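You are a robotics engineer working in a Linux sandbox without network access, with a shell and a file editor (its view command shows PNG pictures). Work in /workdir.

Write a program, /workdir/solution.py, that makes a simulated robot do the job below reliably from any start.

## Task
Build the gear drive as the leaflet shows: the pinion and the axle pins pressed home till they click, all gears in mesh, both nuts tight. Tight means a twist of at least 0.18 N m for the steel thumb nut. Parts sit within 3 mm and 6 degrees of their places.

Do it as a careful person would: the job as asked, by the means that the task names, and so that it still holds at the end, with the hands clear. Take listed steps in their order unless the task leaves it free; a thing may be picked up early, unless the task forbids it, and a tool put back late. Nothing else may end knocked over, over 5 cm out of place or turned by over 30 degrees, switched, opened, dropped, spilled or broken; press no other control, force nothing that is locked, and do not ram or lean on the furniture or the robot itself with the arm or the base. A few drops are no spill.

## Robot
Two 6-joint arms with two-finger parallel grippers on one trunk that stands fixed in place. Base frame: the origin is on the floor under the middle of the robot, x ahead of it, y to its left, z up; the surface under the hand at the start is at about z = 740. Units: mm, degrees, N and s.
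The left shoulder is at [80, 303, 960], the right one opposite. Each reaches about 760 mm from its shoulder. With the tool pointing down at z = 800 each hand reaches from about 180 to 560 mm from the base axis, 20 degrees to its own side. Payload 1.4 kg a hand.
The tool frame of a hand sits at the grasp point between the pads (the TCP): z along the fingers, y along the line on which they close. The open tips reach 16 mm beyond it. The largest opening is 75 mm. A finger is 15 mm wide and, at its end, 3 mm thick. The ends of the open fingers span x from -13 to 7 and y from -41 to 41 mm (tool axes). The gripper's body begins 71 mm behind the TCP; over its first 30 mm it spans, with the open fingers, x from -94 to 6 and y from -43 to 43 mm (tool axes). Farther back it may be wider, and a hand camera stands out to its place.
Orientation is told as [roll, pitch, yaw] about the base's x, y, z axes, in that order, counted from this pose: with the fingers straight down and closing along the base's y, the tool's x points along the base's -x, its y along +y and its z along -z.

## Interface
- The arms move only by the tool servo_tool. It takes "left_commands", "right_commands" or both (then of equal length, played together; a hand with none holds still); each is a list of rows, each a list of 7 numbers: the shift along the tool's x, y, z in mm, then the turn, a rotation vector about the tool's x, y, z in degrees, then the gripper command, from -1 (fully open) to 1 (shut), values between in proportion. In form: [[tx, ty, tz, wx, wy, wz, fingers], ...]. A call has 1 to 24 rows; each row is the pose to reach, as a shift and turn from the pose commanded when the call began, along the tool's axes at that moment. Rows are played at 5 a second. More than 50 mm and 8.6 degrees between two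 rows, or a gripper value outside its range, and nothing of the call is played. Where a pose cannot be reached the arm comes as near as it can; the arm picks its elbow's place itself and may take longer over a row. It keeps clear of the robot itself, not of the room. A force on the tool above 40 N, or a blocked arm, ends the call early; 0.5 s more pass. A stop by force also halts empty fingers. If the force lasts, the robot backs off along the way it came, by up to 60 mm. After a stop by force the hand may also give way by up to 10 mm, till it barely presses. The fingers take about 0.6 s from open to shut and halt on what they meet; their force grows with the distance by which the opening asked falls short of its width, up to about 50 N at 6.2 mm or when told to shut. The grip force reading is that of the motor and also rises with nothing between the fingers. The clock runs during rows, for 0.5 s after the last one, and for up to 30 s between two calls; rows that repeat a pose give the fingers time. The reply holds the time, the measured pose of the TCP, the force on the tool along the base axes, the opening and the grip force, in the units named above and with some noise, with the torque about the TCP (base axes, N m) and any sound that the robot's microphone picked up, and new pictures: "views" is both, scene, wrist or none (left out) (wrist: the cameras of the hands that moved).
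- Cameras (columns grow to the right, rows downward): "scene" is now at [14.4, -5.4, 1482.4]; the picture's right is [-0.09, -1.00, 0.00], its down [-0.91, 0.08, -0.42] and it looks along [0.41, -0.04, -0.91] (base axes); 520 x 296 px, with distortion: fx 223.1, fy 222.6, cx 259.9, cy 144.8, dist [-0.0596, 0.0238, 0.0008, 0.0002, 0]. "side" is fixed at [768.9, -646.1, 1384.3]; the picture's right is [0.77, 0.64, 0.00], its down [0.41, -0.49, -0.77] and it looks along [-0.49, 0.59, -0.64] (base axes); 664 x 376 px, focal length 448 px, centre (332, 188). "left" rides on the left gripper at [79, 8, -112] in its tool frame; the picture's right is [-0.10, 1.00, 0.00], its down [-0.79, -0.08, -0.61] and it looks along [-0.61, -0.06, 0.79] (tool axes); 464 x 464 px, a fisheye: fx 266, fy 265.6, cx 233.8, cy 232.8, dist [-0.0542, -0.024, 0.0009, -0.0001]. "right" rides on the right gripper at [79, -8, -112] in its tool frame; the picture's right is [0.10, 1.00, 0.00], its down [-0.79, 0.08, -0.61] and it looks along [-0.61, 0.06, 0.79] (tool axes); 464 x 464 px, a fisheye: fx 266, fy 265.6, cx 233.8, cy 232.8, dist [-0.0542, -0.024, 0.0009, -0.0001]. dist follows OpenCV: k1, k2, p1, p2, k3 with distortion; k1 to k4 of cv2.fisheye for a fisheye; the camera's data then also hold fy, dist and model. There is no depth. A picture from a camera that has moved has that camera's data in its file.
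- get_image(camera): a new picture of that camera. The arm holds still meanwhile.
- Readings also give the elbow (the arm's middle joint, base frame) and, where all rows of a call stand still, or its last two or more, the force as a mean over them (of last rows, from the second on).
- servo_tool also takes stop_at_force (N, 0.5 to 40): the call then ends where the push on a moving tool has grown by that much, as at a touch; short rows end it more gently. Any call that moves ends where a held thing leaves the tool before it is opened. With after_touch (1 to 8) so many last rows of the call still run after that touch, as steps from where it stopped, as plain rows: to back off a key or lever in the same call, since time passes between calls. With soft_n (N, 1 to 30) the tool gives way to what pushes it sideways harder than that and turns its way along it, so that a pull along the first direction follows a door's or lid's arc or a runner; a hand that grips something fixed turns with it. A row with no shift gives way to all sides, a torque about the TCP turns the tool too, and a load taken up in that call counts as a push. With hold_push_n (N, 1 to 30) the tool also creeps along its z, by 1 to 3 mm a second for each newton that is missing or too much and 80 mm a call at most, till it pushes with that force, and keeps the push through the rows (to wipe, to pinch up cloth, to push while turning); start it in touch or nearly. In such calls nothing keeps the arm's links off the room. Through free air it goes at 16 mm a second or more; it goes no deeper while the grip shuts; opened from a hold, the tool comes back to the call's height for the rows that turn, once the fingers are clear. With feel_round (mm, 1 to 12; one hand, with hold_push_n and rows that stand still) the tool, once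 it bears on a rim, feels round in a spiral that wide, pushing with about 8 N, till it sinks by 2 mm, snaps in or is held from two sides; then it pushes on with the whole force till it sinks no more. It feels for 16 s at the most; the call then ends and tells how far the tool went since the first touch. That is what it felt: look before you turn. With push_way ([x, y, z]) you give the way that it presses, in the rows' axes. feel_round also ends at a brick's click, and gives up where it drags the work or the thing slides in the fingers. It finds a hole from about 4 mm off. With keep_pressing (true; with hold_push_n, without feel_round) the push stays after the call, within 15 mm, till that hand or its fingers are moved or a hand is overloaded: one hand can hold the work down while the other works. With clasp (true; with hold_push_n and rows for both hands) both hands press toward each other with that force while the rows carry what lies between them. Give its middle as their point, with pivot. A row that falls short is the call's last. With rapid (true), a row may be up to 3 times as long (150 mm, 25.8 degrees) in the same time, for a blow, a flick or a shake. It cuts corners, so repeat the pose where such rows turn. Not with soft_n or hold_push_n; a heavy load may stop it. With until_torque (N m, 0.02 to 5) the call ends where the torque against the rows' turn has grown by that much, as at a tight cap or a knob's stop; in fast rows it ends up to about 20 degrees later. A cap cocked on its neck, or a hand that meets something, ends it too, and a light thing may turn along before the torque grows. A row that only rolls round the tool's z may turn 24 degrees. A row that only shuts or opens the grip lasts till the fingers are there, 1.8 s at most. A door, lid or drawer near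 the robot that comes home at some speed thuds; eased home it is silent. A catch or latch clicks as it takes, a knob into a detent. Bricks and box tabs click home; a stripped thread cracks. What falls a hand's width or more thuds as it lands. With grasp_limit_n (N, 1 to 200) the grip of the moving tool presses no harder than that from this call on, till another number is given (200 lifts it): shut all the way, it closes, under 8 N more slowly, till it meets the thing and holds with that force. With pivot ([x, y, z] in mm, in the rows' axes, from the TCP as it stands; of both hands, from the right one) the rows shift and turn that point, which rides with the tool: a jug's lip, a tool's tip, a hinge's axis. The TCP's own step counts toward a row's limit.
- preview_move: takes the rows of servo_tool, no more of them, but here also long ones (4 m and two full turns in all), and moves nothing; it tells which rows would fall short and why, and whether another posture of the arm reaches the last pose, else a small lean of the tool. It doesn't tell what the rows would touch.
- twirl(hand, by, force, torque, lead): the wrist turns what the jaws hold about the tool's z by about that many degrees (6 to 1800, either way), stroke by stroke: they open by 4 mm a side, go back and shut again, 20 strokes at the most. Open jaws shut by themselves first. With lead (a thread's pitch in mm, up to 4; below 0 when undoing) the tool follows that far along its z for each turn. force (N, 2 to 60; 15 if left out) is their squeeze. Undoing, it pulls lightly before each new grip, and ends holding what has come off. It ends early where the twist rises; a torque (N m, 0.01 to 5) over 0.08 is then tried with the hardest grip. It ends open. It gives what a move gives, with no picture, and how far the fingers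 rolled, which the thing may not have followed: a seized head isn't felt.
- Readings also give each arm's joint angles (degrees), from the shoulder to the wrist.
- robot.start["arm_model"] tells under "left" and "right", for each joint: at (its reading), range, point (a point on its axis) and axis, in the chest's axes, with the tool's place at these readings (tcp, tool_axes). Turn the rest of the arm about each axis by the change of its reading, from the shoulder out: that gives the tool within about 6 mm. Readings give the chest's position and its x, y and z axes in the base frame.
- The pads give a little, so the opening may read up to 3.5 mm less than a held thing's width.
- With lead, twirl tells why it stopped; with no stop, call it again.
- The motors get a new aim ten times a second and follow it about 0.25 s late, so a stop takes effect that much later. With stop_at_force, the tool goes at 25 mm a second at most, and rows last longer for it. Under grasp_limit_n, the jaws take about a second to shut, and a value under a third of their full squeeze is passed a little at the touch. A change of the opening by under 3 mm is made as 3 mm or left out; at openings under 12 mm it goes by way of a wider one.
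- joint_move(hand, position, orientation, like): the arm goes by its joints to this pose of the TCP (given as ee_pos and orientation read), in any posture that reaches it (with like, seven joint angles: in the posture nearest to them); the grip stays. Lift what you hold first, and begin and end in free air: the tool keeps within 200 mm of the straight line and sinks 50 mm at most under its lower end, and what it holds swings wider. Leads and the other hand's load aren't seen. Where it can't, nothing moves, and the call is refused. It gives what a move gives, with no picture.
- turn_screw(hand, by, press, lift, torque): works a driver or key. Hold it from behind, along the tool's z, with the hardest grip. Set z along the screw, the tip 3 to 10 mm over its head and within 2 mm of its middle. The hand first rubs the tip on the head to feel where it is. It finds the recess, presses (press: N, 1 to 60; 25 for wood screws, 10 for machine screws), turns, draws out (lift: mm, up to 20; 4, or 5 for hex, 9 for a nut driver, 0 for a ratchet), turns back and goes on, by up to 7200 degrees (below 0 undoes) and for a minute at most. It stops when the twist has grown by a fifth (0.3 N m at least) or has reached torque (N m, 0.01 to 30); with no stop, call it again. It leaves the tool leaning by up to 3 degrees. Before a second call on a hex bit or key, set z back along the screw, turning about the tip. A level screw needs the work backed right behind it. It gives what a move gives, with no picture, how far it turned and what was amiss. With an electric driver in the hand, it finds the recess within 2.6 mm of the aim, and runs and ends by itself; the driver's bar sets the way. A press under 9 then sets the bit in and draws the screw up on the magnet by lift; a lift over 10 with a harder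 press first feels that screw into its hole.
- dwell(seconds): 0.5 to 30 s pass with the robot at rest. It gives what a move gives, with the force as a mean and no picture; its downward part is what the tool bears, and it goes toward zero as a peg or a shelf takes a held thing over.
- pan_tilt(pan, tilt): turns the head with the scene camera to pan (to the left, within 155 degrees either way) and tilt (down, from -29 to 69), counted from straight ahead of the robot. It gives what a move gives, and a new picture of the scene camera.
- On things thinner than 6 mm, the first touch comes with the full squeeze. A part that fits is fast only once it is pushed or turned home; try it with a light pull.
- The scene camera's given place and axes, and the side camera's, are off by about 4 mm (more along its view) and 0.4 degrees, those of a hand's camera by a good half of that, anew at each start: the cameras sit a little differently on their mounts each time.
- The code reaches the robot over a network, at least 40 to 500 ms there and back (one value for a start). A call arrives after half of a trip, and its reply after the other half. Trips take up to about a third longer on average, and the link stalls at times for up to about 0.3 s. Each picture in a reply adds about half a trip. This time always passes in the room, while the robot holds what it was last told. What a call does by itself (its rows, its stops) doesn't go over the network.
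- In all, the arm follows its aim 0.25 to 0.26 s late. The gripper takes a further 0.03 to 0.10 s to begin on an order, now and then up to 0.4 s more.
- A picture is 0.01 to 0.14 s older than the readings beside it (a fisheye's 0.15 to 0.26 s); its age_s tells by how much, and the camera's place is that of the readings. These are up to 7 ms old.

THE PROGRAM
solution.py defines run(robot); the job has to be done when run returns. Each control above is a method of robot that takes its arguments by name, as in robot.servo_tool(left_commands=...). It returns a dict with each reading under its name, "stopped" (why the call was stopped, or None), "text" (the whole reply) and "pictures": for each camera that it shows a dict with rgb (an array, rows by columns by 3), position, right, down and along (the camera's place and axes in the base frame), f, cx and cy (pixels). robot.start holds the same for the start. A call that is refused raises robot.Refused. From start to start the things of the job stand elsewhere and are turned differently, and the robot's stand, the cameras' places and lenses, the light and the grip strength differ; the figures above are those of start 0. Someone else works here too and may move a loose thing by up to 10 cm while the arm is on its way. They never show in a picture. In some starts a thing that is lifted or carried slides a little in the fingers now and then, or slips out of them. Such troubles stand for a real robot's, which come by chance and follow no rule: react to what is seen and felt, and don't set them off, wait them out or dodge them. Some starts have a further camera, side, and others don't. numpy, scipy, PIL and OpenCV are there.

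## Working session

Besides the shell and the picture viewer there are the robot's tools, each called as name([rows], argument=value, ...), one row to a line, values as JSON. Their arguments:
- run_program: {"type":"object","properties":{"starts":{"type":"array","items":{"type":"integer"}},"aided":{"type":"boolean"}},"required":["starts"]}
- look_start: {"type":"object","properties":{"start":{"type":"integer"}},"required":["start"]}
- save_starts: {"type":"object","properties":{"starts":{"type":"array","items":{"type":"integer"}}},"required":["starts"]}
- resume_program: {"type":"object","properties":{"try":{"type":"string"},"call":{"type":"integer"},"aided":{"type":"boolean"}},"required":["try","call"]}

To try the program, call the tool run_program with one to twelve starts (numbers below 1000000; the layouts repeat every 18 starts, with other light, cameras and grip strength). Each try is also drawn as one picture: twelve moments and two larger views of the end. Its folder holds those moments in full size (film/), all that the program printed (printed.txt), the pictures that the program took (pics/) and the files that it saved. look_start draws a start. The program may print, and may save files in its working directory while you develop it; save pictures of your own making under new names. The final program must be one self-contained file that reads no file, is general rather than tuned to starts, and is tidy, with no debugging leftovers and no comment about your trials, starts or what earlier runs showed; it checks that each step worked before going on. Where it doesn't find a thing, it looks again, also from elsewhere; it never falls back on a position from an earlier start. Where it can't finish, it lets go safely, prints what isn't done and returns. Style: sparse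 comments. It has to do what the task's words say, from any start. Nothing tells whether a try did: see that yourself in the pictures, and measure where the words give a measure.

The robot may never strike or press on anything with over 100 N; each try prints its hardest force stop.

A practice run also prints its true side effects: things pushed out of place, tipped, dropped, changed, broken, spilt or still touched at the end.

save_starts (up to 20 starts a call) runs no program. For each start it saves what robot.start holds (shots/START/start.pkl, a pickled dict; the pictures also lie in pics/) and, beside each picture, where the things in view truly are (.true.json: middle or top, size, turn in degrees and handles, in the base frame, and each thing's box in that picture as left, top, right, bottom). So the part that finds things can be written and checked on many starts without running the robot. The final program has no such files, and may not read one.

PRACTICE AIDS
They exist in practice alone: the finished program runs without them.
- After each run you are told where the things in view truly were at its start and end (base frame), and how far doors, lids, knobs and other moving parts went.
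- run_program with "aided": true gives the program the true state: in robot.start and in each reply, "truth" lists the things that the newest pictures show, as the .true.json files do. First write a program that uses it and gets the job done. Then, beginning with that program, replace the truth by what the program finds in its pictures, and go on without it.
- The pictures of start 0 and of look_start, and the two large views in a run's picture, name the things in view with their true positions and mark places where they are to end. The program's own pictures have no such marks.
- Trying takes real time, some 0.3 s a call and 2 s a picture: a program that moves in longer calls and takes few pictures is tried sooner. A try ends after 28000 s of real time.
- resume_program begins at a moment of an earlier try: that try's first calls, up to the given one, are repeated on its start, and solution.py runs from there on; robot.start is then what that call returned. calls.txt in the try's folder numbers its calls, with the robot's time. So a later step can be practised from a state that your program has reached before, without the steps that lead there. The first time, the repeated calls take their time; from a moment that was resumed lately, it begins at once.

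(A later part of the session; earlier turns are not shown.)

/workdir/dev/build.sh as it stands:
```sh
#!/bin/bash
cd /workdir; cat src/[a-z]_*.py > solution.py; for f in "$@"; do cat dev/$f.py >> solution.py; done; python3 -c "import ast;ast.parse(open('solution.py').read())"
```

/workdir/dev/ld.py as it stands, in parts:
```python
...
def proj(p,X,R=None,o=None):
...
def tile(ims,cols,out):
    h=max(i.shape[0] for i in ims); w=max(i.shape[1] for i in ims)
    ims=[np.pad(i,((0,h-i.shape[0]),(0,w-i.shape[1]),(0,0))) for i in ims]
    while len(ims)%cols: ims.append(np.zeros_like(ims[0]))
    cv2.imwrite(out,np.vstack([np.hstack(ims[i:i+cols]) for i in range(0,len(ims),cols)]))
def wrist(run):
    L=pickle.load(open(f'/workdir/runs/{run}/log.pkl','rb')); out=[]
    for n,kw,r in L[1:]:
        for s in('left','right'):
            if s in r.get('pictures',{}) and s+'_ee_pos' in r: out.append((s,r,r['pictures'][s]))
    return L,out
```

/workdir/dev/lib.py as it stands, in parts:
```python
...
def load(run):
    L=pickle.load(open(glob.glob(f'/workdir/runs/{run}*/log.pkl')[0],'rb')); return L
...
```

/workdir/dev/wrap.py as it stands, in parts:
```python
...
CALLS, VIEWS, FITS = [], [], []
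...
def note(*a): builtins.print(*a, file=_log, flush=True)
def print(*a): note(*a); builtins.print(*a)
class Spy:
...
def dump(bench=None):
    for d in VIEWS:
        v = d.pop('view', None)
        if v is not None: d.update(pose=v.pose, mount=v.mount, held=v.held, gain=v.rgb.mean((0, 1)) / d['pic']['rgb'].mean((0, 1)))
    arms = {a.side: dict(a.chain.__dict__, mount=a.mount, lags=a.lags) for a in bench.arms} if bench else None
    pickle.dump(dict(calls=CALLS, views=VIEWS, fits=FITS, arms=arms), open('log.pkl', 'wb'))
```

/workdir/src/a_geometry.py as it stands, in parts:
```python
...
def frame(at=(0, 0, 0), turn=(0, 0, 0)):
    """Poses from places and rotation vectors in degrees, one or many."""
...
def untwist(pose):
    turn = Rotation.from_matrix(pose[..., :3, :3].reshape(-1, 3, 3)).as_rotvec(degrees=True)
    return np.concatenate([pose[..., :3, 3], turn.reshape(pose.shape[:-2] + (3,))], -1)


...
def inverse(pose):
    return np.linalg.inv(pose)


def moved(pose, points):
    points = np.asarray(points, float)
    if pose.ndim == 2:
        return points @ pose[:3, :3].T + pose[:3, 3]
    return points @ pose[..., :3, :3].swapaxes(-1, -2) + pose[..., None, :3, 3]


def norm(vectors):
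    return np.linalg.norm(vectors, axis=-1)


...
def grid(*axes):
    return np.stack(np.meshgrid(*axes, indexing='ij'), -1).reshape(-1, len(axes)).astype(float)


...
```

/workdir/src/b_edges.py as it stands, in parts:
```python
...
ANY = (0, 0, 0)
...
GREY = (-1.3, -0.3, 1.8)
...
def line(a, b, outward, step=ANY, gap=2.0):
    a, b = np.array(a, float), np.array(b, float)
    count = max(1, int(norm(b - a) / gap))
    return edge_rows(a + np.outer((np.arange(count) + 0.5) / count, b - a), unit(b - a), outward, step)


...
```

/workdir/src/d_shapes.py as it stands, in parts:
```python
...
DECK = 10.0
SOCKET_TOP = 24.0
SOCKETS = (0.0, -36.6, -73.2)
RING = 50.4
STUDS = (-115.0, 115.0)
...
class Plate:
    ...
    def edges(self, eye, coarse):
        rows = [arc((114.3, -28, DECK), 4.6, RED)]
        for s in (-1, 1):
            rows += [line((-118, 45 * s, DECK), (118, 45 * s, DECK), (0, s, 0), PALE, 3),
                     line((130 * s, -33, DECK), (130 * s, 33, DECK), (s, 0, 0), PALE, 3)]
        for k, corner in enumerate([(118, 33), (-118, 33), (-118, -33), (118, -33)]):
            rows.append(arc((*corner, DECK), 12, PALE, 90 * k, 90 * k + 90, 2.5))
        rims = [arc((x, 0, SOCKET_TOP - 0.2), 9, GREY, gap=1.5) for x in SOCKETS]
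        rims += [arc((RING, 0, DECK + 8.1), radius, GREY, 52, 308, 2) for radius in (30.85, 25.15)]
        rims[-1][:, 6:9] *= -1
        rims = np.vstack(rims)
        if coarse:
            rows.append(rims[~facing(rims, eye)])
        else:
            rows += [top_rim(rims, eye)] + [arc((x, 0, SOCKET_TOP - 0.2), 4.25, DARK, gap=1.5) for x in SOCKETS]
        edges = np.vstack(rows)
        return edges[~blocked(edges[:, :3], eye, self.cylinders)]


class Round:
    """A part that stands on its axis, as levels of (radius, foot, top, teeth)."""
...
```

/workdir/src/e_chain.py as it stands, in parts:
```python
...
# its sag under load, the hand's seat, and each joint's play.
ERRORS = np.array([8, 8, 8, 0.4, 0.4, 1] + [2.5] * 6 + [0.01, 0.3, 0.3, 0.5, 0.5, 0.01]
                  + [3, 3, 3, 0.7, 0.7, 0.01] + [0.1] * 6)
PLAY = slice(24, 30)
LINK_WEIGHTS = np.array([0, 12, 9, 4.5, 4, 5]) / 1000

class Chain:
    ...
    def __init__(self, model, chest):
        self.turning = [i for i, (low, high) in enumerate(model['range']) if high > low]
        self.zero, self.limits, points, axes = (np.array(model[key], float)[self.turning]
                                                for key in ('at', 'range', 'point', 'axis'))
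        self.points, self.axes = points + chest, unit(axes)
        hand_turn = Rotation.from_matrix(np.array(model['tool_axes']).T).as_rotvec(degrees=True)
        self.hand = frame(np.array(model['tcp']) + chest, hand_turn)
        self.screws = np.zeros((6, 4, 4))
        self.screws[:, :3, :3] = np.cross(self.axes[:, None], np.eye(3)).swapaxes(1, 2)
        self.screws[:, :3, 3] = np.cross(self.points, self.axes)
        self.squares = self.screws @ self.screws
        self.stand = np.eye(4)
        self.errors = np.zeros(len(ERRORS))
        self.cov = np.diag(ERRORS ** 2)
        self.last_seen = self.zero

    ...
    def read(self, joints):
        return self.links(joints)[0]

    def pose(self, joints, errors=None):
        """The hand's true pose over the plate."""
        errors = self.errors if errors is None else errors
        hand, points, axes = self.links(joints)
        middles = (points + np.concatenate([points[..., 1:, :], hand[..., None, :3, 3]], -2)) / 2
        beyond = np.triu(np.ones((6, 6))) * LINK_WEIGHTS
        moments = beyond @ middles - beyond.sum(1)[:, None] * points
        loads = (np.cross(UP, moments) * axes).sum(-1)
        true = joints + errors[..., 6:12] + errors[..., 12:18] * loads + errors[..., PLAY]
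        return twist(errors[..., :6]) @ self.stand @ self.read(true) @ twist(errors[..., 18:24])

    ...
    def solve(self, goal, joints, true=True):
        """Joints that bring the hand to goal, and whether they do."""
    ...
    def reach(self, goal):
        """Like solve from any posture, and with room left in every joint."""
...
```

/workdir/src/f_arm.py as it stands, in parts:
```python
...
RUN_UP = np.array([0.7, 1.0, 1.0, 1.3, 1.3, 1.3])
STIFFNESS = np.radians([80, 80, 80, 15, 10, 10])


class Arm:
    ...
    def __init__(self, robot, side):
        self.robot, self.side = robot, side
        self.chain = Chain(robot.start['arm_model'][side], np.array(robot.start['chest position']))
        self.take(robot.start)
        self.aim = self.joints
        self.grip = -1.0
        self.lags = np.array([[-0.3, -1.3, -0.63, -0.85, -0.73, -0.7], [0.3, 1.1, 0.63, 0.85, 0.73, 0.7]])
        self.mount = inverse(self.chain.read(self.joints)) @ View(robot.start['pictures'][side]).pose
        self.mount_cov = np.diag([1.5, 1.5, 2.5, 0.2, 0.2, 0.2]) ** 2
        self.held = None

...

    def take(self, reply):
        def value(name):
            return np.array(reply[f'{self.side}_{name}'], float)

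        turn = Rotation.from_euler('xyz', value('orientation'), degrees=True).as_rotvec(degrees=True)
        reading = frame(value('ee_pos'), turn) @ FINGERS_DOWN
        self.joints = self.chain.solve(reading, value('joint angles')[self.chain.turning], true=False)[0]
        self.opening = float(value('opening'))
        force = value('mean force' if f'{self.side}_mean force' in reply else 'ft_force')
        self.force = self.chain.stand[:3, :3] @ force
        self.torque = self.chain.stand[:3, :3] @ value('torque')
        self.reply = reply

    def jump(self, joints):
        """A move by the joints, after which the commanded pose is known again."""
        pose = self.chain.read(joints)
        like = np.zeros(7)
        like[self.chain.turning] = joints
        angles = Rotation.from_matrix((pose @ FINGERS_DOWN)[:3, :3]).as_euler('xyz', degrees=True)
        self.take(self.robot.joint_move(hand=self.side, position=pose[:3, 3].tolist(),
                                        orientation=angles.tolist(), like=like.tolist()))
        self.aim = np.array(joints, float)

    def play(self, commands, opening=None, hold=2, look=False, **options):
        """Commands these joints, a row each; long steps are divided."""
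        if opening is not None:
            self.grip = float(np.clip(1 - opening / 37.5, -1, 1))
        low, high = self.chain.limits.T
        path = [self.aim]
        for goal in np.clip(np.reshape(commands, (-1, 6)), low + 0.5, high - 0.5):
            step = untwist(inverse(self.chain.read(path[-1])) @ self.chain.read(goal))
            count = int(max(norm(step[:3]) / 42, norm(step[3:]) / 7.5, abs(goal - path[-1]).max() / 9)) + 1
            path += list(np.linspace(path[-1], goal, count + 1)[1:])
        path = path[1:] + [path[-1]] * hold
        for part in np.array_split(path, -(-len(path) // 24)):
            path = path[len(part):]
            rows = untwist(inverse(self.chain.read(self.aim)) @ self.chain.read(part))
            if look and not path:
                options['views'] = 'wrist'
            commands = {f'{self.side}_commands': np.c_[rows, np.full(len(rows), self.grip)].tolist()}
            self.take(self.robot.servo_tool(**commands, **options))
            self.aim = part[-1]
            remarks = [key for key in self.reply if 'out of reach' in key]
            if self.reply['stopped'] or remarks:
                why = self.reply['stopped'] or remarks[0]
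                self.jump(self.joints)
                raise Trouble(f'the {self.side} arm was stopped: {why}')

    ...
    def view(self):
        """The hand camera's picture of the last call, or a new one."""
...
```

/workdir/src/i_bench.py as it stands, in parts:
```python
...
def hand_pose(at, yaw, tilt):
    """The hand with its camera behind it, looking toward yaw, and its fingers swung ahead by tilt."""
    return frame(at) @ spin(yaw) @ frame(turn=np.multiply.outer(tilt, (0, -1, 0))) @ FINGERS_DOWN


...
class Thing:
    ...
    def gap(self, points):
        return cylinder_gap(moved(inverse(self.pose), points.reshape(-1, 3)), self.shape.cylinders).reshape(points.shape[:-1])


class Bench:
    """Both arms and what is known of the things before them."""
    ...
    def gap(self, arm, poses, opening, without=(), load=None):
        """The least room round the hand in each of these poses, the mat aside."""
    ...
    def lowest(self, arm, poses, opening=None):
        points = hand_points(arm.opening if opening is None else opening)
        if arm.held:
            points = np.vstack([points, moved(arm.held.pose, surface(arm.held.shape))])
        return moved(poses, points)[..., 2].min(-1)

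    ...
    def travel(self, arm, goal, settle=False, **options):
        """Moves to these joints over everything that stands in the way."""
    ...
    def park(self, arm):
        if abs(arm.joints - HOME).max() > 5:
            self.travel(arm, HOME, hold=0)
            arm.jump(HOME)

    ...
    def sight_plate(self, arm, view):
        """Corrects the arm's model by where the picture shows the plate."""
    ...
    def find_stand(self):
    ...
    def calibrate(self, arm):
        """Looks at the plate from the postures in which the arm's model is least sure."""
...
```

```bash
cd /workdir && cat dev/wrap.py dev/x1.py dev/x2.py dev/lib.py; ls runs
```

```text
# ---- dev wrapper
import pickle, time, traceback
np.set_printoptions(suppress=True, precision=2, linewidth=190)
CALLS, VIEWS, FITS = [], [], []
import builtins
_log = open('log.txt', 'w')
def note(*a): builtins.print(*a, file=_log, flush=True)
def print(*a): note(*a); builtins.print(*a)
class Spy:
    def __init__(s, robot): s.robot = robot; s.start = robot.start; s.Refused = robot.Refused; s.n = 0; s.t = 0
    def __getattr__(s, name):
        if name.startswith('__') or name == 'robot': raise AttributeError(name)
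        def f(**kw):
            r = getattr(s.robot, name)(**kw); s.n += 1; s.t = r.get('time_s', s.t)
            CALLS.append((s.n, name, kw, {k: v for k, v in r.items() if k not in ('pictures', 'text')}))
            for k, v in r.items():
                if k not in s.start and 'mean force' not in k and 'joints allow' not in k and k != 'truth': note(f'   [{s.n}] {k}: {v}')
            return r
        return f
    def __getstate__(s): return {'n': s.n, 't': s.t}
    def __setstate__(s, d): s.__dict__.update(d)
_view = Arm.view
def view_(arm):
    v = _view(arm); v.n = len(VIEWS)
    VIEWS.append(dict(side=arm.side, joints=arm.joints.copy(), aim=arm.aim.copy(), opening=arm.opening, pic=arm.reply['pictures'][arm.side], prior=v.pose.copy(), view=v, call=arm.robot.n, cov=arm.chain.doubt(arm.joints, arm.mount)[1], truth=arm.reply.get('truth')))
    return v
Arm.view = view_
_fit = fit
def fit(view, model, place, cov, *a, **kw):
    import sys
    f = _fit(view, model, place, cov, *a, **kw); M = place(f.values); who = sys._getframe(1)
    name = getattr(getattr(who.f_locals.get('thing'), 'shape', None), 'name', '')
    FITS.append(dict(n=getattr(view, 'n', -1), who=who.f_code.co_name, name=name, px=view.pixels(moved(M, f.edges[:, :3])), hits=f.hits, M=M, values=f.values, cov=f.cov, prior=cov))
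    note(f'     fit v{FITS[-1]["n"]} {who.f_code.co_name} {name} {f.hits.sum()}/{len(f.hits)} {f.values} sd {np.sqrt(np.diag(f.cov))}')
    return f
def dump(bench=None):
    for d in VIEWS:
        v = d.pop('view', None)
        if v is not None: d.update(pose=v.pose, mount=v.mount, held=v.held, gain=v.rgb.mean((0, 1)) / d['pic']['rgb'].mean((0, 1)))
    arms = {a.side: dict(a.chain.__dict__, mount=a.mount, lags=a.lags) for a in bench.arms} if bench else None
    pickle.dump(dict(calls=CALLS, views=VIEWS, fits=FITS, arms=arms), open('log.pkl', 'wb'))
def run(robot):
    robot = Spy(robot); b = Bench(robot)
    try:
        b.find_stand(); P = inverse(b.arms[0].chain.stand); print('plate', untwist(P))
        blanket = Round('all', ANY, 0, [(600, 0, 70, 0)]); b.things = [Thing(blanket, np.eye(4))]
        b.unhidden = lambda t, e, eye: e
        for arm in b.arms:
            b.calibrate(arm); print(arm.side, robot.t, arm.chain.errors)
            s = -1 if arm.side == 'left' else 1
            for spot in [(s*90, -110), (s*300, -100), (s*300, 110), (s*90, 130)]:
                joints, options = b.viewpoints(arm, [spot], (-20, -10, 0, 10, 20, 30, 40), 200)
                i = np.argmin(abs(joints[:, 5]) / 3 + abs(options[:, 2])); print(spot, options[i], joints[i])
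                b.travel(arm, joints[i], look=True); b.sight_plate(arm, arm.view())
            for k in range(8):
                joints, options = b.viewpoints(arm, [(-90, 0), (0, 0), (90, 0)], (0, 15, 30, 40), 120)
                b.travel(arm, joints[b.random.integers(len(joints))], look=True); b.sight_plate(arm, arm.view())
            print(arm.side, robot.t, arm.chain.errors)
        b.park(arm)
        if abs(robot.start['right_ee_pos'][1] + 427.8) < .2:
            robot.joint_move(hand='left', position=[360, 190, 1060], orientation=[0, -60, -90]); pics = []
            for yaw in (0, 90):
                r = robot.joint_move(hand='right', position=[380, -130, 990], orientation=[0, 0, yaw]); pics.append((r, robot.get_image(camera='left')['pictures']['left']))
            pickle.dump(pics, open('hand.pkl', 'wb'))
    finally: dump(b); print('.\n' * 1500)
def run(robot):
    robot = Spy(robot); b = Bench(robot)
    try:
        b.find_stand()
        b.things = [Thing(Round('all', ANY, 0, [(600, 0, 70, 0)]), np.eye(4))]
        b.unhidden = lambda t, e, eye: e
        arm = b.arms[1]; b.calibrate(arm); b.things = []
        q, ok = arm.chain.reach(hand_pose((-10, 45, 75), 90, 5)); b.travel(arm, q, settle=True); q0 = arm.joints.copy(); note('SWEEP', len(VIEWS))
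        for amp in ([.8, 0, 0, 1.8, 0, 0], [0, 1.9, 0, 0, 1.6, 0], [0, 0, 1.4, 0, 0, 1.6]):
            for s in np.r_[1, np.linspace(1, -1, 11)[1:], np.linspace(-1, 1, 11)[1:], 0]:
                arm.play([q0 + s * np.array(amp)], look=True); b.sight_plate(arm, arm.view())
    finally: dump(b)
import glob,pickle,time,json,sys
for f in sorted(glob.glob('/workdir/src/[a-z]_*.py')): exec(compile(open(f).read(),f,'exec'))
np.set_printoptions(suppress=True,precision=2,linewidth=170)
def tile(ims,cols,out='/workdir/v/a.png'):
    h=max(i.shape[0] for i in ims); w=max(i.shape[1] for i in ims)
    ims=[np.pad(i,((0,h-i.shape[0]),(0,w-i.shape[1]),(0,0))) for i in ims]
    while len(ims)%cols: ims.append(np.zeros_like(ims[0]))
    cv2.imwrite(out,np.vstack([np.hstack(ims[i:i+cols]) for i in range(0,len(ims),cols)]))
def overlay(rgb,sets,size=310,text='',box=None,flip=True,gamma=.8):
    """sets: list of (pixels, bgr)"""
    if box is None:
        P=np.vstack([p for p,c in sets]); lo,hi=P.min(0),P.max(0); c=(lo+hi)/2; h=max((hi-lo).max()/2+10,22)
    else: c,h=np.array(box[:2],float),box[2]
    k=size/(2*h)*(-1 if flip else 1); A=np.array([[k,0,size/2-k*c[0]],[0,k,size/2-k*c[1]]])
    im=cv2.warpAffine((255*(np.clip(rgb,0,255)/255.)**gamma).astype(np.uint8)[:,:,::-1].copy(),A,(size,size),flags=cv2.INTER_CUBIC)
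    for p,col in sets:
        for u,v in p*k+A[:,2]:
            if abs(u)<3000 and abs(v)<3000: cv2.circle(im,(int(round(u*8)),int(round(v*8))),6,col,-1,cv2.LINE_AA,3)
    cv2.putText(im,text,(3,14),0,.45,(255,255,0),1,cv2.LINE_AA); return im
def truth(s):
    T={}
    for f in glob.glob(f'/workdir/shots/{s%18}/pics/*.true.json'):
        for t in json.load(open(f))['things']: T[(t['name'],tuple(t['centre']))]=t
    return list(T.values())
def plate_of(s):
    b=[t for t in truth(s) if 'bar' in t['name']][0]['centre']; return frame((b[0]+120,b[1],749),(0,0,-90))
def load(run):
    L=pickle.load(open(glob.glob(f'/workdir/runs/{run}*/log.pkl')[0],'rb')); return L
def mkview(d):
    v=View(d['pic']); v.rgb=v.rgb*d['gain'].astype(np.float32); v.pose=d['pose']; v.mount=d['mount']; v.opening=d['opening']; v.held=d['held']; return v
def chain_of(L,side):
    c=Chain.__new__(Chain); c.__dict__.update(L['arms'][side]); return c
RUNS=[('011',15),('009_start1',1),('010_start0',0),('010_start8',8),('010_start13',13),('010_start16',16)]
002_start7
003_start0
004_start0
005_start0
006_start0
007_start0
008_start0
009_start1
010_start0
010_start13
010_start16
010_start8
011_start15
```

```bash
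cd /workdir && cat dev/c3.py dev/c4.py dev/c5.py dev/ld.py; ls start0/pics shots/0 shots/0/pics; python3 - <<'E'
import json,glob
for f in sorted(glob.glob('/workdir/shots/0/pics/*side*.true.json')):
    d=json.load(open(f)); print(d.keys())
    for t in d['things']: print(t)
E
```

```text
exec(open('/workdir/dev/lib.py').read())
# per-view normal equations over pose(6), lens(5), dims
names='scale hw sockz sock0 sockp sockr holer ringx ringz ringo ringi dotx doty corner'.split()
def dimJ(E):
    X,O=E[:,:3],E[:,6:9]; J=np.zeros((len(E),len(names),3)); z=X[:,2]
    sock=z>20; ring=(z>15)&~sock; dot=(np.hypot(X[:,0]-114.3,X[:,1]+28)<5)&(z<11); out=(z<11)&~dot
    near=np.argmin(abs(X[:,:1]-np.array(SOCKETS)),1); r=np.hypot(X[:,0]-np.array(SOCKETS)[near],X[:,1]); rr=np.hypot(X[:,0]-RING,X[:,1])
    J[:,0]=(X-(0,0,DECK))/100; J[out,1,1]=np.sign(X[out,1]); J[sock,2,2]=1; J[sock,3,0]=1; J[sock,4,0]=-near[sock]; J[sock&(r>6),5]=O[sock&(r>6)]; J[sock&(r<6),6]=O[sock&(r<6)]
    J[ring,7,0]=1; J[ring,8,2]=1; J[ring&(rr>28),9]=O[ring&(rr>28)]; J[ring&(rr<28),10]=-O[ring&(rr<28)]; J[dot,11,0]=1; J[dot,12,1]=1
    co=out&(abs(X[:,0])>118)&(abs(X[:,1])>33); J[co,13]=O[co]-np.sign(X[co])*(1,1,0)
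    return J
D=[]
for run,s in RUNS:
    L=load(run)
    for side in('left','right'):
        c=chain_of(L,side); obs=[]
        for d in L['views']:
            if d['side']!=side: continue
            v=mkview(d); f=fit(v,Plate().edges,lambda x:inverse(v.pose@twist(x)),np.diag([10,10,10,2,2,2.])**2,reach=3)
            if not(f.share>.7 and f.hits.sum()>150): continue
            T=v.pose@twist(f.values); M=inverse(T); E=f.edges[f.hits]; P=lambda X,M=M:v.pixels(moved(M,X)); X=E[:,:3]; uv=P(X)
            n=unit(P(X+.1*E[:,3:6])-uv)[:,::-1]*(-1,1); n*=np.sign(((P(X+.1*E[:,6:9])-uv)*n).sum(1))[:,None]
            sh,st=probe(v,uv,n,E[:,9:],2,1); w=np.minimum(st/20,1)/(1+(sh/.6)**2)**2/.5**2
            J=[((P(X,inverse(T@twist(e*1e-3)))-uv)*n).sum(1)/1e-3 for e in np.eye(6)]
            o=uv-v.centre; J+=[(o*n).sum(1)/100,(o*n*(1,-1)).sum(1)/100,n[:,0],n[:,1],(o*n).sum(1)*(o*o).sum(1)/266**2/100]
            Jd=dimJ(E); J+=[((P(X+1e-3*Jd[:,k])-uv)*n).sum(1)/1e-3 for k in range(len(names))]; J+=[np.ones(len(E))]
            J=np.array(J).T; H=J.T@(J*w[:,None]); g=J.T@(w*sh); H[-1,-1]+=.2**-2
            k=H[:-1,-1]/H[-1,-1]; obs.append((d['joints'],T,(H[:-1,:-1]-np.outer(k,H[-1,:-1]),g[:-1]-k*g[-1]),d['aim'],d['call']))
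        D.append((s,side,c.__dict__,obs,None))
pickle.dump((names,D),open('/workdir/dev/cal3.pkl','wb'))
exec(open('/workdir/dev/c2.py').read().split('def evid')[0])
names,D=pickle.load(open('/workdir/dev/cal3.pkl','rb')); nd=len(names)
groups['lashdir']=(slice(24,30),.1)
def evid(gs,lens=(1,.2,2,2,1),play=.03,dims=1.,show=False):
    sig=np.zeros(90)
    for n in gs: sig[groups[n][0]]=groups[n][1]
    idx=np.flatnonzero(sig); m=len(idx); lens=np.array(lens)+1e-6; HD=np.eye(nd)/dims**2; gD=np.zeros(nd); tot=nd*np.log(dims**2); keep=[]
    for s,side,cd,obs,_ in D:
        c=Chain.__new__(Chain); c.__dict__.update(cd); P=inverse(plate_of(s))
        q=np.array([o[0] for o in obs]); T=np.array([o[1] for o in obs]); aim=np.array([o[3] for o in obs])
        T0=c.read(q)@c.mount; Jq=np.stack([untwist(inverse(T0)@c.read(q+1e-3*e)@c.mount)/1e-3 for e in np.eye(6)],-1); C=np.diag([.05]*3+[.02]*3)**2+play**2*Jq@Jq.swapaxes(1,2)
        def raw(z): x=np.zeros(90); x[idx]=z*sig[idx]; return untwist(inverse(T)@model(c,q,aim,x,P))
        z=np.zeros(m); W=np.array([1,1,1,4,4,4.])
        for _ in range(3):
            r=raw(z); J=np.stack([(raw(z+1e-4*e)-r)/1e-4 for e in np.eye(m)],-1); A=(J*W[:,None]).reshape(-1,m); r0=r-J@z; z=-np.linalg.solve(A.T@A+np.eye(m),A.T@(r0*W).ravel())
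        N=m+5+nd; H=np.diag(np.r_[np.ones(m),lens**-2,np.zeros(nd)]); g=np.zeros(N); tot+=np.log(lens**2).sum(); back=[]
        for i,o in enumerate(obs):
            Hv,gv=o[2]; Hf=np.zeros((6+N,6+N)); gf=np.zeros(6+N); k=np.r_[0:6,6+m:6+N]; Hf[np.ix_(k,k)]=Hv; gf[k]=gv
            B=np.zeros((6,6+N)); B[:,:6]=np.eye(6); B[:,6:6+m]=-J[i]; Ci=np.linalg.inv(C[i]); Hf+=B.T@Ci@B; gf+=B.T@Ci@r0[i]; tot+=r0[i]@Ci@r0[i]+np.linalg.slogdet(C[i])[1]
            I=np.linalg.inv(Hf[:6,:6]); S=Hf[6:,:6]@I; H+=Hf[6:,6:]-S@Hf[:6,6:]; g+=gf[6:]-S@gf[:6]; tot+=-gf[:6]@I@gf[:6]-np.linalg.slogdet(I)[1]
        a=m+5; I=np.linalg.inv(H[:a,:a]); S=H[a:,:a]@I; HD+=H[a:,a:]-S@H[:a,a:]; gD+=g[a:]-S@g[:a]; tot+=-g[:a]@I@g[:a]-np.linalg.slogdet(I)[1]; keep.append((I,g[:a],H[:a,a:],J,r0,obs))
    d=np.linalg.solve(HD,gD); tot+=-gD@d+np.linalg.slogdet(HD)[1]; X=[];Ls=[];R=[]
    for I,g,Hc,J,r0,obs in keep:
        y=I@(g-Hc@d); x=np.zeros(90); x[idx]=y[:m]*sig[idx]; X.append(x); Ls.append(y[m:])
        for i,o in enumerate(obs): Hv,gv=o[2]; R.append(np.linalg.solve(Hv[:6,:6],gv[:6]-Hv[:6,6:]@np.r_[y[m:],d])-r0[i]-J[i]@y[:m])
    print(' '.join(gs),lens,play,dims,'-2logL',round(tot),'rms',np.sqrt((np.array(R)**2).mean(0)))
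    if show:
        X=np.array(X); print('   ',dict(zip(names,d.round(2).tolist()))); print('    lens',np.mean(Ls,0),np.std(Ls,0))
        for n in (gs if show==1 else gs[-1:]): print('   ',n,'mean',X[:,groups[n][0]].mean(0),'sd',X[:,groups[n][0]].std(0))
    return X
if __name__=='__main__':
    base=['Gw','b','flex','tool','lashdir']
    evid(base,(0,)*5,dims=1e-3); evid(base,(0,)*5); X=evid(base,show=1); print(X[:,:12])
    for p in(0,.06,.1): evid(base,play=p)
    for g in('lashg','gain','ecc','link','axes'): evid(base+[g],show=2 if g in('gain','ecc') else 0)
src=open('/workdir/dev/c2.py').read().split('def evid')[0].replace("x[24:30]*np.sign(aim-q)+x[30:36]*np.tanh(Ld/.15)","x[24:30]*(aim-q)+x[30:36]*np.tanh((Ld+KP*(aim-q))/T0_)")
exec(src); exec(open('/workdir/dev/c4.py').read().split('\n',1)[1].split("if __name__")[0])
D=[d for d in D if len(d[3])]
groups['lashdir']=(slice(24,30),[.3,.1,.1,.1,.15,.15]); groups['lashg']=(slice(30,36),.15)
KP=np.radians([80,80,80,10,10,10]); T0_=np.array([.3,.3,.3,.05,.05,.05])
base=['Gw','b','flex','tool','lashdir']
evid(base,show=2)
for k in(.3,1,3):
    T0_=k*np.array([.3,.3,.3,.05,.05,.05]); evid(base+['lashg'],show=1 if k==1 else 0)
T0_=np.array([.3,.3,.3,.05,.05,.05])
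for p in(.015,.045): evid(base+['lashg'],play=p)
for g in('gain','ecc','link','axes'): evid(base+['lashg',g])
from kin0 import *
np.set_printoptions(suppress=True,precision=2,linewidth=170)
def proj(p,X,R=None,o=None):
    R=camR(p) if R is None else R; o=p['position'] if o is None else o
    c=(np.asarray(X,float).reshape(-1,3)-o)@R
    if p.get('model')=='fisheye':
        r=np.hypot(c[:,0],c[:,1])+1e-9; t=np.arctan2(r,c[:,2]); k=p['dist']; t2=t*t
        s=t*(1+t2*(k[0]+t2*(k[1]+t2*(k[2]+t2*k[3]))))/r
        return np.c_[p['f']*s*c[:,0]+p['cx'],p['fy']*s*c[:,1]+p['cy']]
    K=np.array([[p['f'],0,p['cx']],[0,p.get('fy',p['f']),p['cy']],[0,0,1.]])
    return cv2.projectPoints(c,np.zeros(3),np.zeros(3),K,np.array(p.get('dist',[0,0,0,0]),float))[0].reshape(-1,2)
def circ(c,r,n=40):
    a=np.arange(n)*2*np.pi/n; return np.array(c)+r*np.c_[np.cos(a),np.sin(a),0*a]
def draw(p,uv,sc=2,col=(0,255,0),im=None):
    if im is None: im=cv2.resize(p['rgb'][:,:,::-1],None,fx=sc,fy=sc,interpolation=cv2.INTER_CUBIC)
    for u,v in uv:
        if abs(u)<2000 and abs(v)<2000: cv2.circle(im,(int(round(((u+.5)*sc-.5)*8)),int(round(((v+.5)*sc-.5)*8))),6,col,-1,cv2.LINE_AA,3)
    return im
def tile(ims,cols,out):
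    h=max(i.shape[0] for i in ims); w=max(i.shape[1] for i in ims)
    ims=[np.pad(i,((0,h-i.shape[0]),(0,w-i.shape[1]),(0,0))) for i in ims]
    while len(ims)%cols: ims.append(np.zeros_like(ims[0]))
    cv2.imwrite(out,np.vstack([np.hstack(ims[i:i+cols]) for i in range(0,len(ims),cols)]))
def wrist(run):
    L=pickle.load(open(f'/workdir/runs/{run}/log.pkl','rb')); out=[]
    for n,kw,r in L[1:]:
        for s in('left','right'):
            if s in r.get('pictures',{}) and s+'_ee_pos' in r: out.append((s,r,r['pictures'][s]))
    return L,out
shots/0:
pics
start.pkl

shots/0/pics:
000_left.json
000_left.png
000_left.true.json
000_right.json
000_right.png
000_right.true.json
000_scene.json
000_scene.png
000_scene.true.json
000_side.json
000_side.png
000_side.true.json

start0/pics:
000_left.json
000_left.png
000_right.json
000_right.png
000_scene.json
000_scene.png
000_side.json
000_side.png
dict_keys(['time_s', 'things'])
{'name': 'red gear motor', 'centre': [278.0, -335.0, 767.0], 'size': [72.0, 66.0, 36.0], 'yaw': -74.0, 'tilt': 0, 'foot_top_z': [749.0, 785.0], 'box': [221, 238, 254, 273]}
{'name': 'yellow spacer', 'centre': [171.0, 101.0, 755.0], 'size': [14.0, 14.0, 12.0], 'yaw': -55.0, 'tilt': 0, 'foot_top_z': [749.0, 761.0], 'box': [336, 135, 342, 142]}
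{'name': 'yellow gear', 'centre': [451.0, 53.0, 765.0], 'size': [55.0, 56.0, 32.0], 'yaw': -70.0, 'tilt': 0, 'foot_top_z': [749.0, 781.0], 'box': [412, 183, 438, 204]}
{'name': 'orange spacer', 'centre': [543.0, -79.0, 759.0], 'size': [14.0, 14.0, 20.0], 'yaw': -168.0, 'tilt': 0, 'foot_top_z': [749.0, 769.0], 'box': [427, 241, 436, 253]}
{'name': 'orange gear', 'centre': [292.0, 261.0, 761.0], 'size': [55.0, 56.0, 24.0], 'yaw': -123.0, 'tilt': 0, 'foot_top_z': [749.0, 773.0], 'box': [402, 122, 424, 137]}
{'name': 'blue spacer', 'centre': [252.0, 40.0, 763.0], 'size': [14.0, 14.0, 28.0], 'yaw': 8.0, 'tilt': 0, 'foot_top_z': [749.0, 777.0], 'box': [346, 153, 352, 166]}
{'name': 'blue gear', 'centre': [444.0, -84.0, 757.0], 'size': [55.0, 56.0, 16.0], 'yaw': 132.0, 'tilt': 0, 'foot_top_z': [749.0, 765.0], 'box': [373, 217, 401, 238]}
{'name': 'black sleeve', 'centre': [480.0, 185.0, 779.0], 'size': [16.0, 15.0, 59.0], 'yaw': 30.0, 'tilt': 0, 'foot_top_z': [749.0, 808.0], 'box': [461, 150, 473, 175]}
{'name': 'black sleeve', 'centre': [258.0, 123.0, 779.0], 'size': [16.0, 15.0, 59.0], 'yaw': 178.0, 'tilt': 0, 'foot_top_z': [749.0, 808.0], 'box': [368, 127, 376, 151]}
{'name': 'bridge bar', 'centre': [220.0, -110.0, 764.0], 'size': [256.0, 22.0, 6.0], 'yaw': -90.0, 'tilt': 0, 'foot_top_z': [761.0, 767.0], 'box': [249, 155, 337, 218]}
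{'name': 'white pinion', 'centre': [494.0, -274.0, 758.0], 'size': [24.0, 23.0, 19.0], 'yaw': -71.0, 'tilt': 0, 'foot_top_z': [749.0, 768.0], 'box': [341, 293, 355, 308]}
{'name': 'axle pin', 'centre': [340.0, -310.0, 783.0], 'size': [8.0, 8.0, 69.0], 'yaw': -90.0, 'tilt': 0, 'foot_top_z': [749.0, 818.0], 'box': [263, 243, 271, 267]}
{'name': 'axle pin', 'centre': [340.0, -360.0, 783.0], 'size': [8.0, 8.0, 69.0], 'yaw': -90.0, 'tilt': 0, 'foot_top_z': [749.0, 818.0], 'box': [241, 260, 250, 285]}
{'name': 'axle pin', 'centre': [340.0, -410.0, 783.0], 'size': [8.0, 8.0, 69.0], 'yaw': -90.0, 'tilt': 0, 'foot_top_z': [749.0, 818.0], 'box': [218, 279, 228, 303]}
{'name': 'steel thumb nut', 'centre': [406.0, -423.0, 755.0], 'size': [27.0, 26.0, 13.0], 'yaw': 0.0, 'tilt': 0, 'foot_top_z': [749.0, 762.0], 'box': [237, 321, 256, 339]}
{'name': 'steel thumb nut', 'centre': [240.0, -448.0, 755.0], 'size': [27.0, 26.0, 13.0], 'yaw': 70.0, 'tilt': 0, 'foot_top_z': [749.0, 762.0], 'box': [162, 278, 180, 294]}
```

View /workdir/start0/pics/000_side.png

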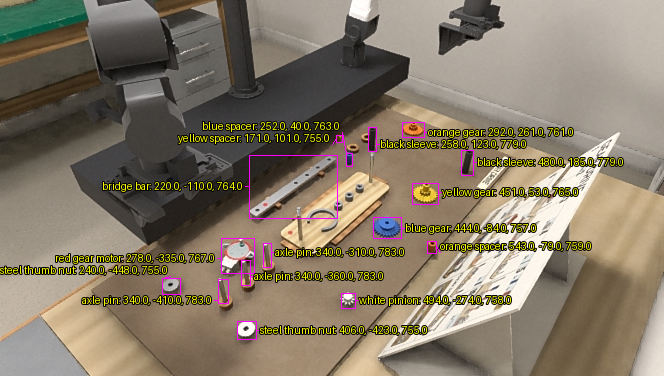

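```bash
cd /workdir/dev && cat > /tmp/a.py <<'E'
import sys; sys.path.insert(0,'/workdir/dev')
from ld import *
L,W=wrist('004_start0')
ims=[]
for i in (13,14,15,16,21,24):
    s,r,p=W[i]; uv=proj(p,[278,-335,767])[0]; print(i,uv)
    k=5; A=np.array([[-k,0,260+k*uv[0]],[0,-k,260+k*uv[1]]]); 
    k=3.2; A=np.array([[-k,0,260+k*uv[0]],[0,-k,260+k*uv[1]]])
    ims.append(cv2.warpAffine(p['rgb'][:,:,::-1].copy(),A,(520,520),flags=cv2.INTER_CUBIC))
tile(ims,3,'/workdir/v/a.png')
E
python3 /tmp/a.py
```

```text
13 [238.55  86.05]
14 [244.77  71.99]
15 [244.68  76.26]
16 [242.51  92.63]
21 [299.89  33.85]
24 [ 33.49 181.89]
```

View /workdir/v/a.png

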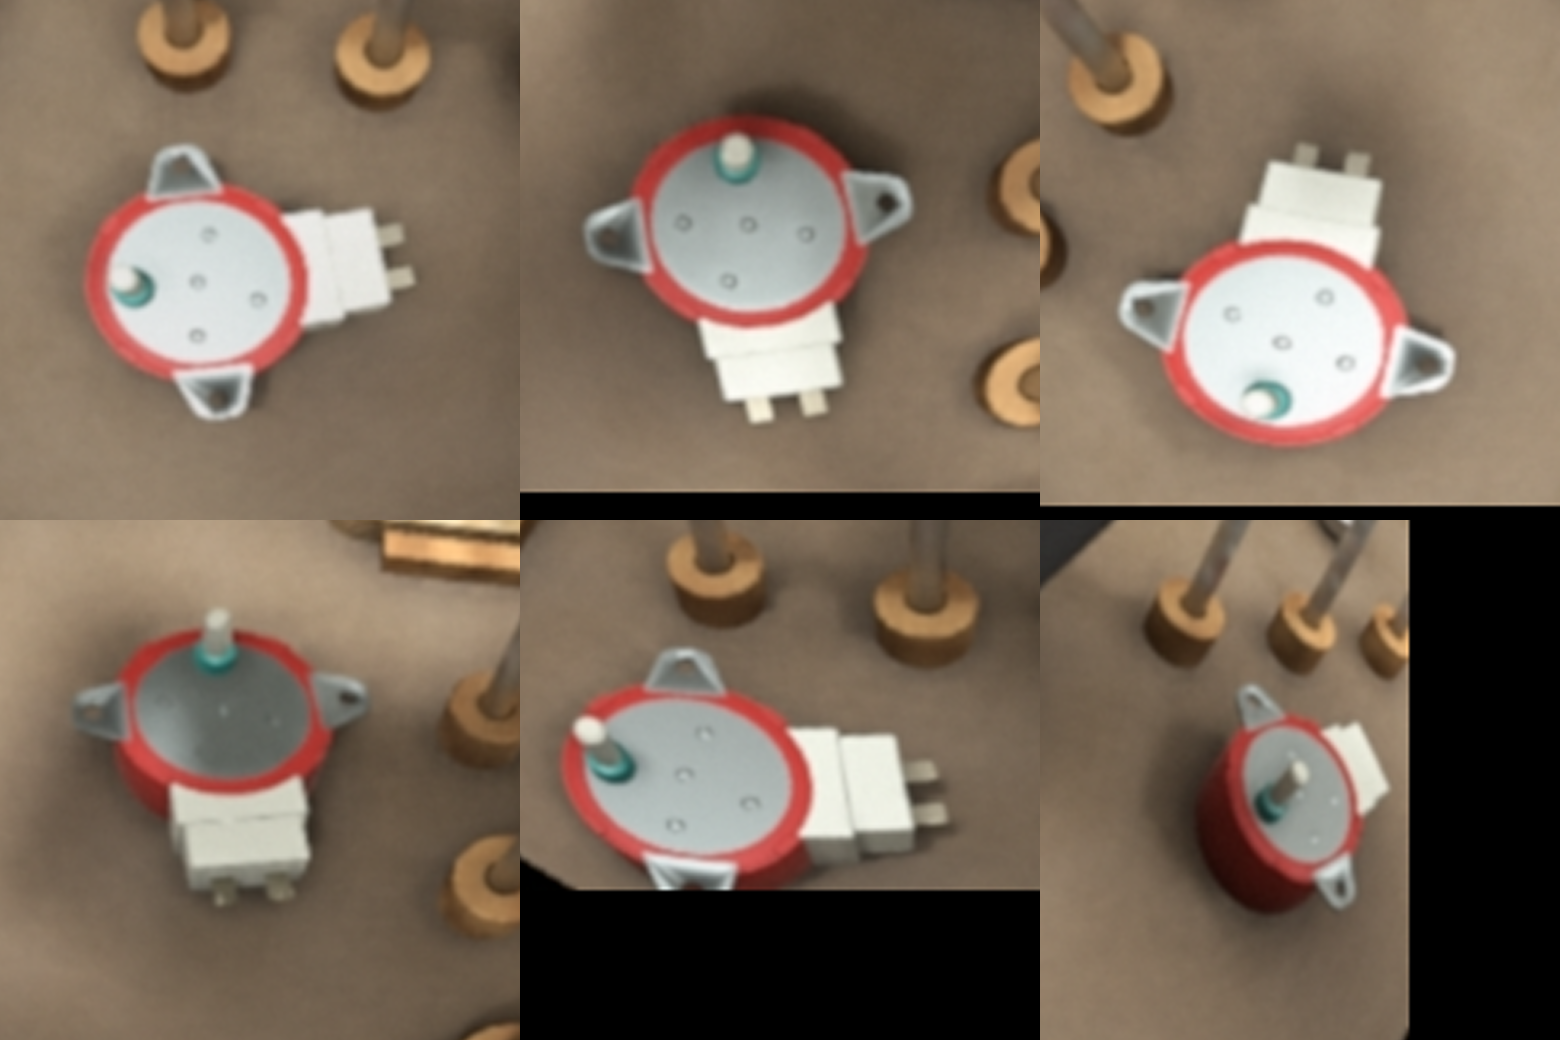

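```bash
cd /workdir/dev && cat > /tmp/a.py <<'E'
import sys; sys.path.insert(0,'/workdir/dev')
from ld import *
L,W=wrist('004_start0')
ims=[]
for i,c,k in ((17,[494,-274,758],5),(18,[494,-274,758],5),(19,[406,-423,755],5),(20,[406,-423,755],5),(22,[444,-84,757],3),(32,[451,53,765],3),(33,[451,53,765],3),(34,[292,261,761],3),(35,[292,261,761],3),(36,[258,123,779],3),(37,[252,40,763],3),(25,[220,-110,764],1.2)):
    s,r,p=W[i]; uv=proj(p,c)[0]; print(i,uv)
    A=np.array([[-k,0,200+k*uv[0]],[0,-k,200+k*uv[1]]])
    ims.append(cv2.warpAffine(p['rgb'][:,:,::-1].copy(),A,(400,400),flags=cv2.INTER_CUBIC))
tile(ims,4,'/workdir/v/a.png')
E
python3 /tmp/a.py
```

```text
17 [238.68 134.07]
18 [240.98 127.24]
19 [239.09 137.3 ]
20 [239.67 127.84]
22 [234.65 114.41]
32 [230.67 112.14]
33 [228.04 112.07]
34 [226.34 104.15]
35 [223.12 115.25]
36 [104.95 -18.64]
37 [234.05 128.81]
25 [135.2   94.38]
```

View /workdir/v/a.png

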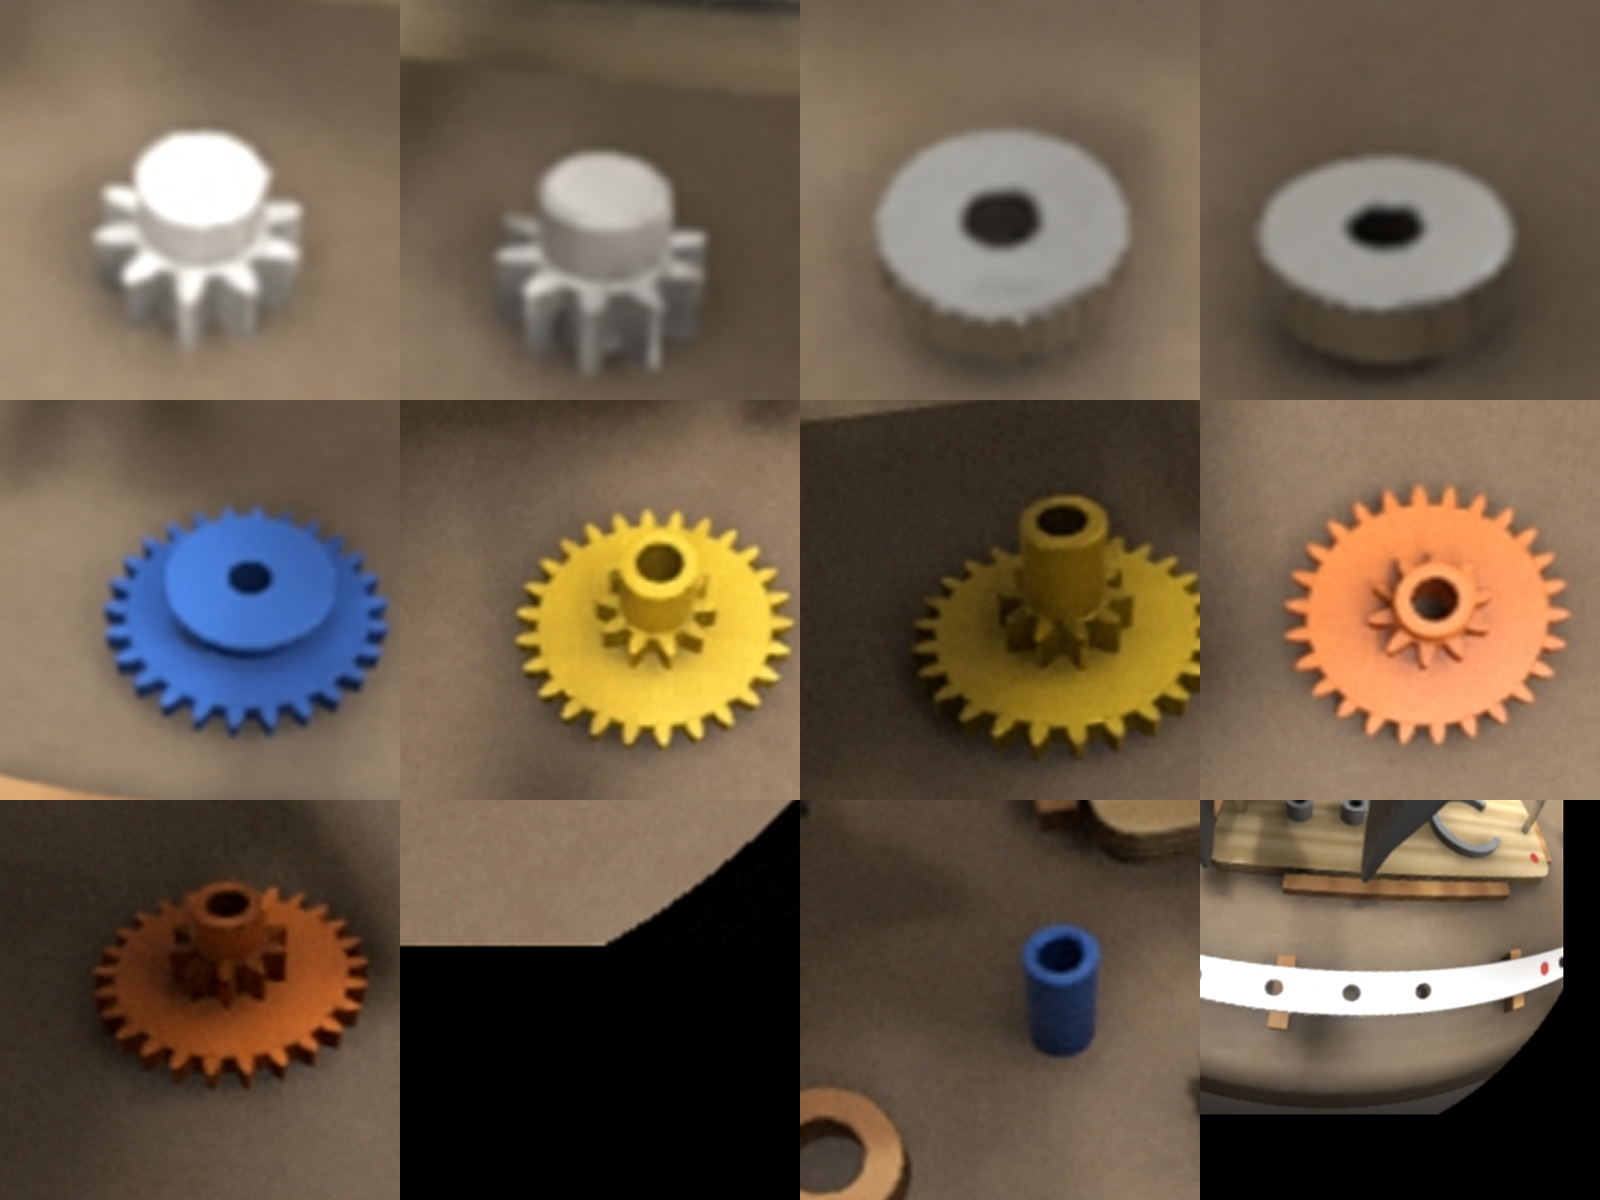

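```bash
cd /workdir && python3 - <<'E'
import re
p='src/e_chain.py'; s=open(p).read()
s=s.replace('''ERRORS = np.array([8, 8, 8, 0.4, 0.4, 1] + [2.5] * 6 + [0.01, 0.3, 0.3, 0.5, 0.5, 0.01]
                  + [3, 3, 3, 0.7, 0.7, 0.01] + [0.1] * 6)
PLAY = slice(24, 30)
''','''ERRORS = np.array([9, 9, 9, 0.8, 0.8, 1] + [0.8, 0.8, 0.8, 2.5, 2.5, 2.5] + [0.01, 0.05, 0.15, 0.3, 0.3, 0.01]
                  + [1.2, 1.2, 2, 0.3, 0.3, 0.01] + [0.07] * 6)
SAG = slice(12, 18)
PLAY = slice(24, 30)
''')
s=s.replace('''        self.errors = np.zeros(len(ERRORS))
''','''        self.errors = np.zeros(len(ERRORS))
        self.errors[SAG] = 0, 0.06, 0, 0.5, 0.4, 0
''')
s=s.replace("errors[..., 12:18] * loads","errors[..., SAG] * loads")
open(p,'w').write(s)
p='src/f_arm.py'; s=open(p).read()
s=s.replace('''STIFFNESS = np.radians([80, 80, 80, 15, 10, 10])
''','''STIFFNESS = np.radians([80, 80, 80, 15, 10, 10])
WIND_UP = np.array([0.09, 0.06, 0.02, 0.10, 0.16, 0.17])
''')
s=s.replace('''        self.take(robot.start)
        self.aim = self.joints
        self.grip = -1.0
        self.lags = np.array([[-0.3, -1.3, -0.63, -0.85, -0.73, -0.7], [0.3, 1.1, 0.63, 0.85, 0.73, 0.7]])
''','''        self.take(robot.start)
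        self.grip = -1.0
        self.lags = np.array([[-0.45, -1.38, -0.64, -0.93, -0.85, -0.82], [0.45, 1.17, 0.64, 0.93, 0.85, 0.82]])
''')
s=s.replace('''    def take(self, reply):
        def value''','''    def take(self, reply, aim=None):
        """Reads a reply. The links trail the motors by a part of what the motors trail their aim."""
        def value''')
s=s.replace('''        self.joints = self.chain.solve(reading, value('joint angles')[self.chain.turning], true=False)[0]
''','''        self.motors = self.chain.solve(reading, value('joint angles')[self.chain.turning], true=False)[0]
        self.aim = self.motors if aim is None else np.array(aim, float)
        self.joints = self.motors - WIND_UP * (self.aim - self.motors)
        self.joints[0] -= 0.14 * np.tanh((self.aim - self.motors)[0] / 0.2)
''')
s=s.replace('''                                        orientation=angles.tolist(), like=like.tolist()))
        self.aim = np.array(joints, float)
''','''                                        orientation=angles.tolist(), like=like.tolist()), joints)
''')
s=s.replace('''            self.take(self.robot.servo_tool(**commands, **options))
            self.aim = part[-1]
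''','''            self.take(self.robot.servo_tool(**commands, **options), part[-1])
''')
s=s.replace("self.jump(self.joints)\n                raise","self.jump(self.motors)\n                raise")
open(p,'w').write(s)
p='src/d_shapes.py'; s=open(p).read()
s=s.replace("SOCKETS = (0.0, -36.6, -73.2)","SOCKETS = (-0.28, -36.88, -73.48)").replace("RING = 50.4","RING = 50.2")
s=s.replace("line((-118, 45 * s, DECK), (118, 45 * s, DECK)","line((-118, 44.87 * s, DECK), (118, 44.87 * s, DECK)")
s=s.replace("SOCKET_TOP - 0.2), 9, GREY","SOCKET_TOP - 0.2), 8.8, GREY").replace("(30.85, 25.15)","(30.73, 25.3)")
open(p,'w').write(s)
E
cat > dev/x3.py <<'E'
import glob, json, os
def truth_things():
    s = int(os.getcwd().split('start')[-1]); T = {}
    for f in glob.glob(f'/workdir/shots/{s%18}/pics/*.true.json'):
        for t in json.load(open(f))['things']: T[(t['name'], tuple(t['centre']))] = t
    T = list(T.values()); b = [t for t in T if 'bar' in t['name']][0]['centre']; P = inverse(frame((b[0] + 120, b[1], 749), (0, 0, -90)))
    return [(t['name'], moved(P, t['centre']), t['size'], t['yaw'] + 90) for t in T]
def run(robot):
    robot = Spy(robot); b = Bench(robot)
    try:
        b.find_stand(); T = truth_things()
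        for name, c, size, yaw in T:
            if 'bar' in name: b.things += [Thing(Round('x', ANY, 0, [(14, 0, 18, 0)]), frame((c[0] + d, c[1], 0))) for d in range(-120, 121, 20)]
            else: b.things.append(Thing(Round(name, ANY, 0, [(size[0] / 2 + 2, 0, size[2], 0)]), frame((c[0], c[1], 0))))
        for arm in b.arms:
            b.calibrate(arm); note(arm.side, robot.t, arm.chain.errors)
            pins = 0
            for name, c, size, yaw in T:
                if 'bar' not in name and (c[0] < 0) != (arm.side == 'left'): continue
                if 'pin' == name[-3:]:
                    pins += 1
                    if pins > 1: continue
                o = grid(np.arange(0, 360, 15), (-15, 0, 15, 30, 45))
                poses = hand_pose((c[0], c[1], c[2] + size[2] / 2 + 38), o[:, 0], o[:, 1])
                q, good = arm.chain.reach(poses); good[good] = (b.gap(arm, poses[good], 75) > 12) & (b.lowest(arm, poses[good], 75) > 15)
                q, o = q[good], o[good]; done = []
                for k in range(min(3, len(q))):
                    i = np.argmin(abs(o[:, 1] - 10) + abs(q[:, 5]) / 10) if not done else np.argmax(np.min([norm((o - d + 180) % 360 - 180) for d in done], 0) - abs(q[:, 5]) / 3)
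                    done.append(o[i])
                    try: b.travel(arm, q[i], settle=True, look=True)
                    except Trouble as e: note(e); continue
                    v = arm.view(); VIEWS[-1]['target'] = (name, c, yaw); b.sight_plate(arm, v); note(name, o[i], untwist(inverse(arm.chain.pose(q[i])) @ arm.pose), arm.lags[1])
        b.park(arm)
    finally: dump(b)
E
dev/build.sh wrap x3
```

```text
(no output)
```

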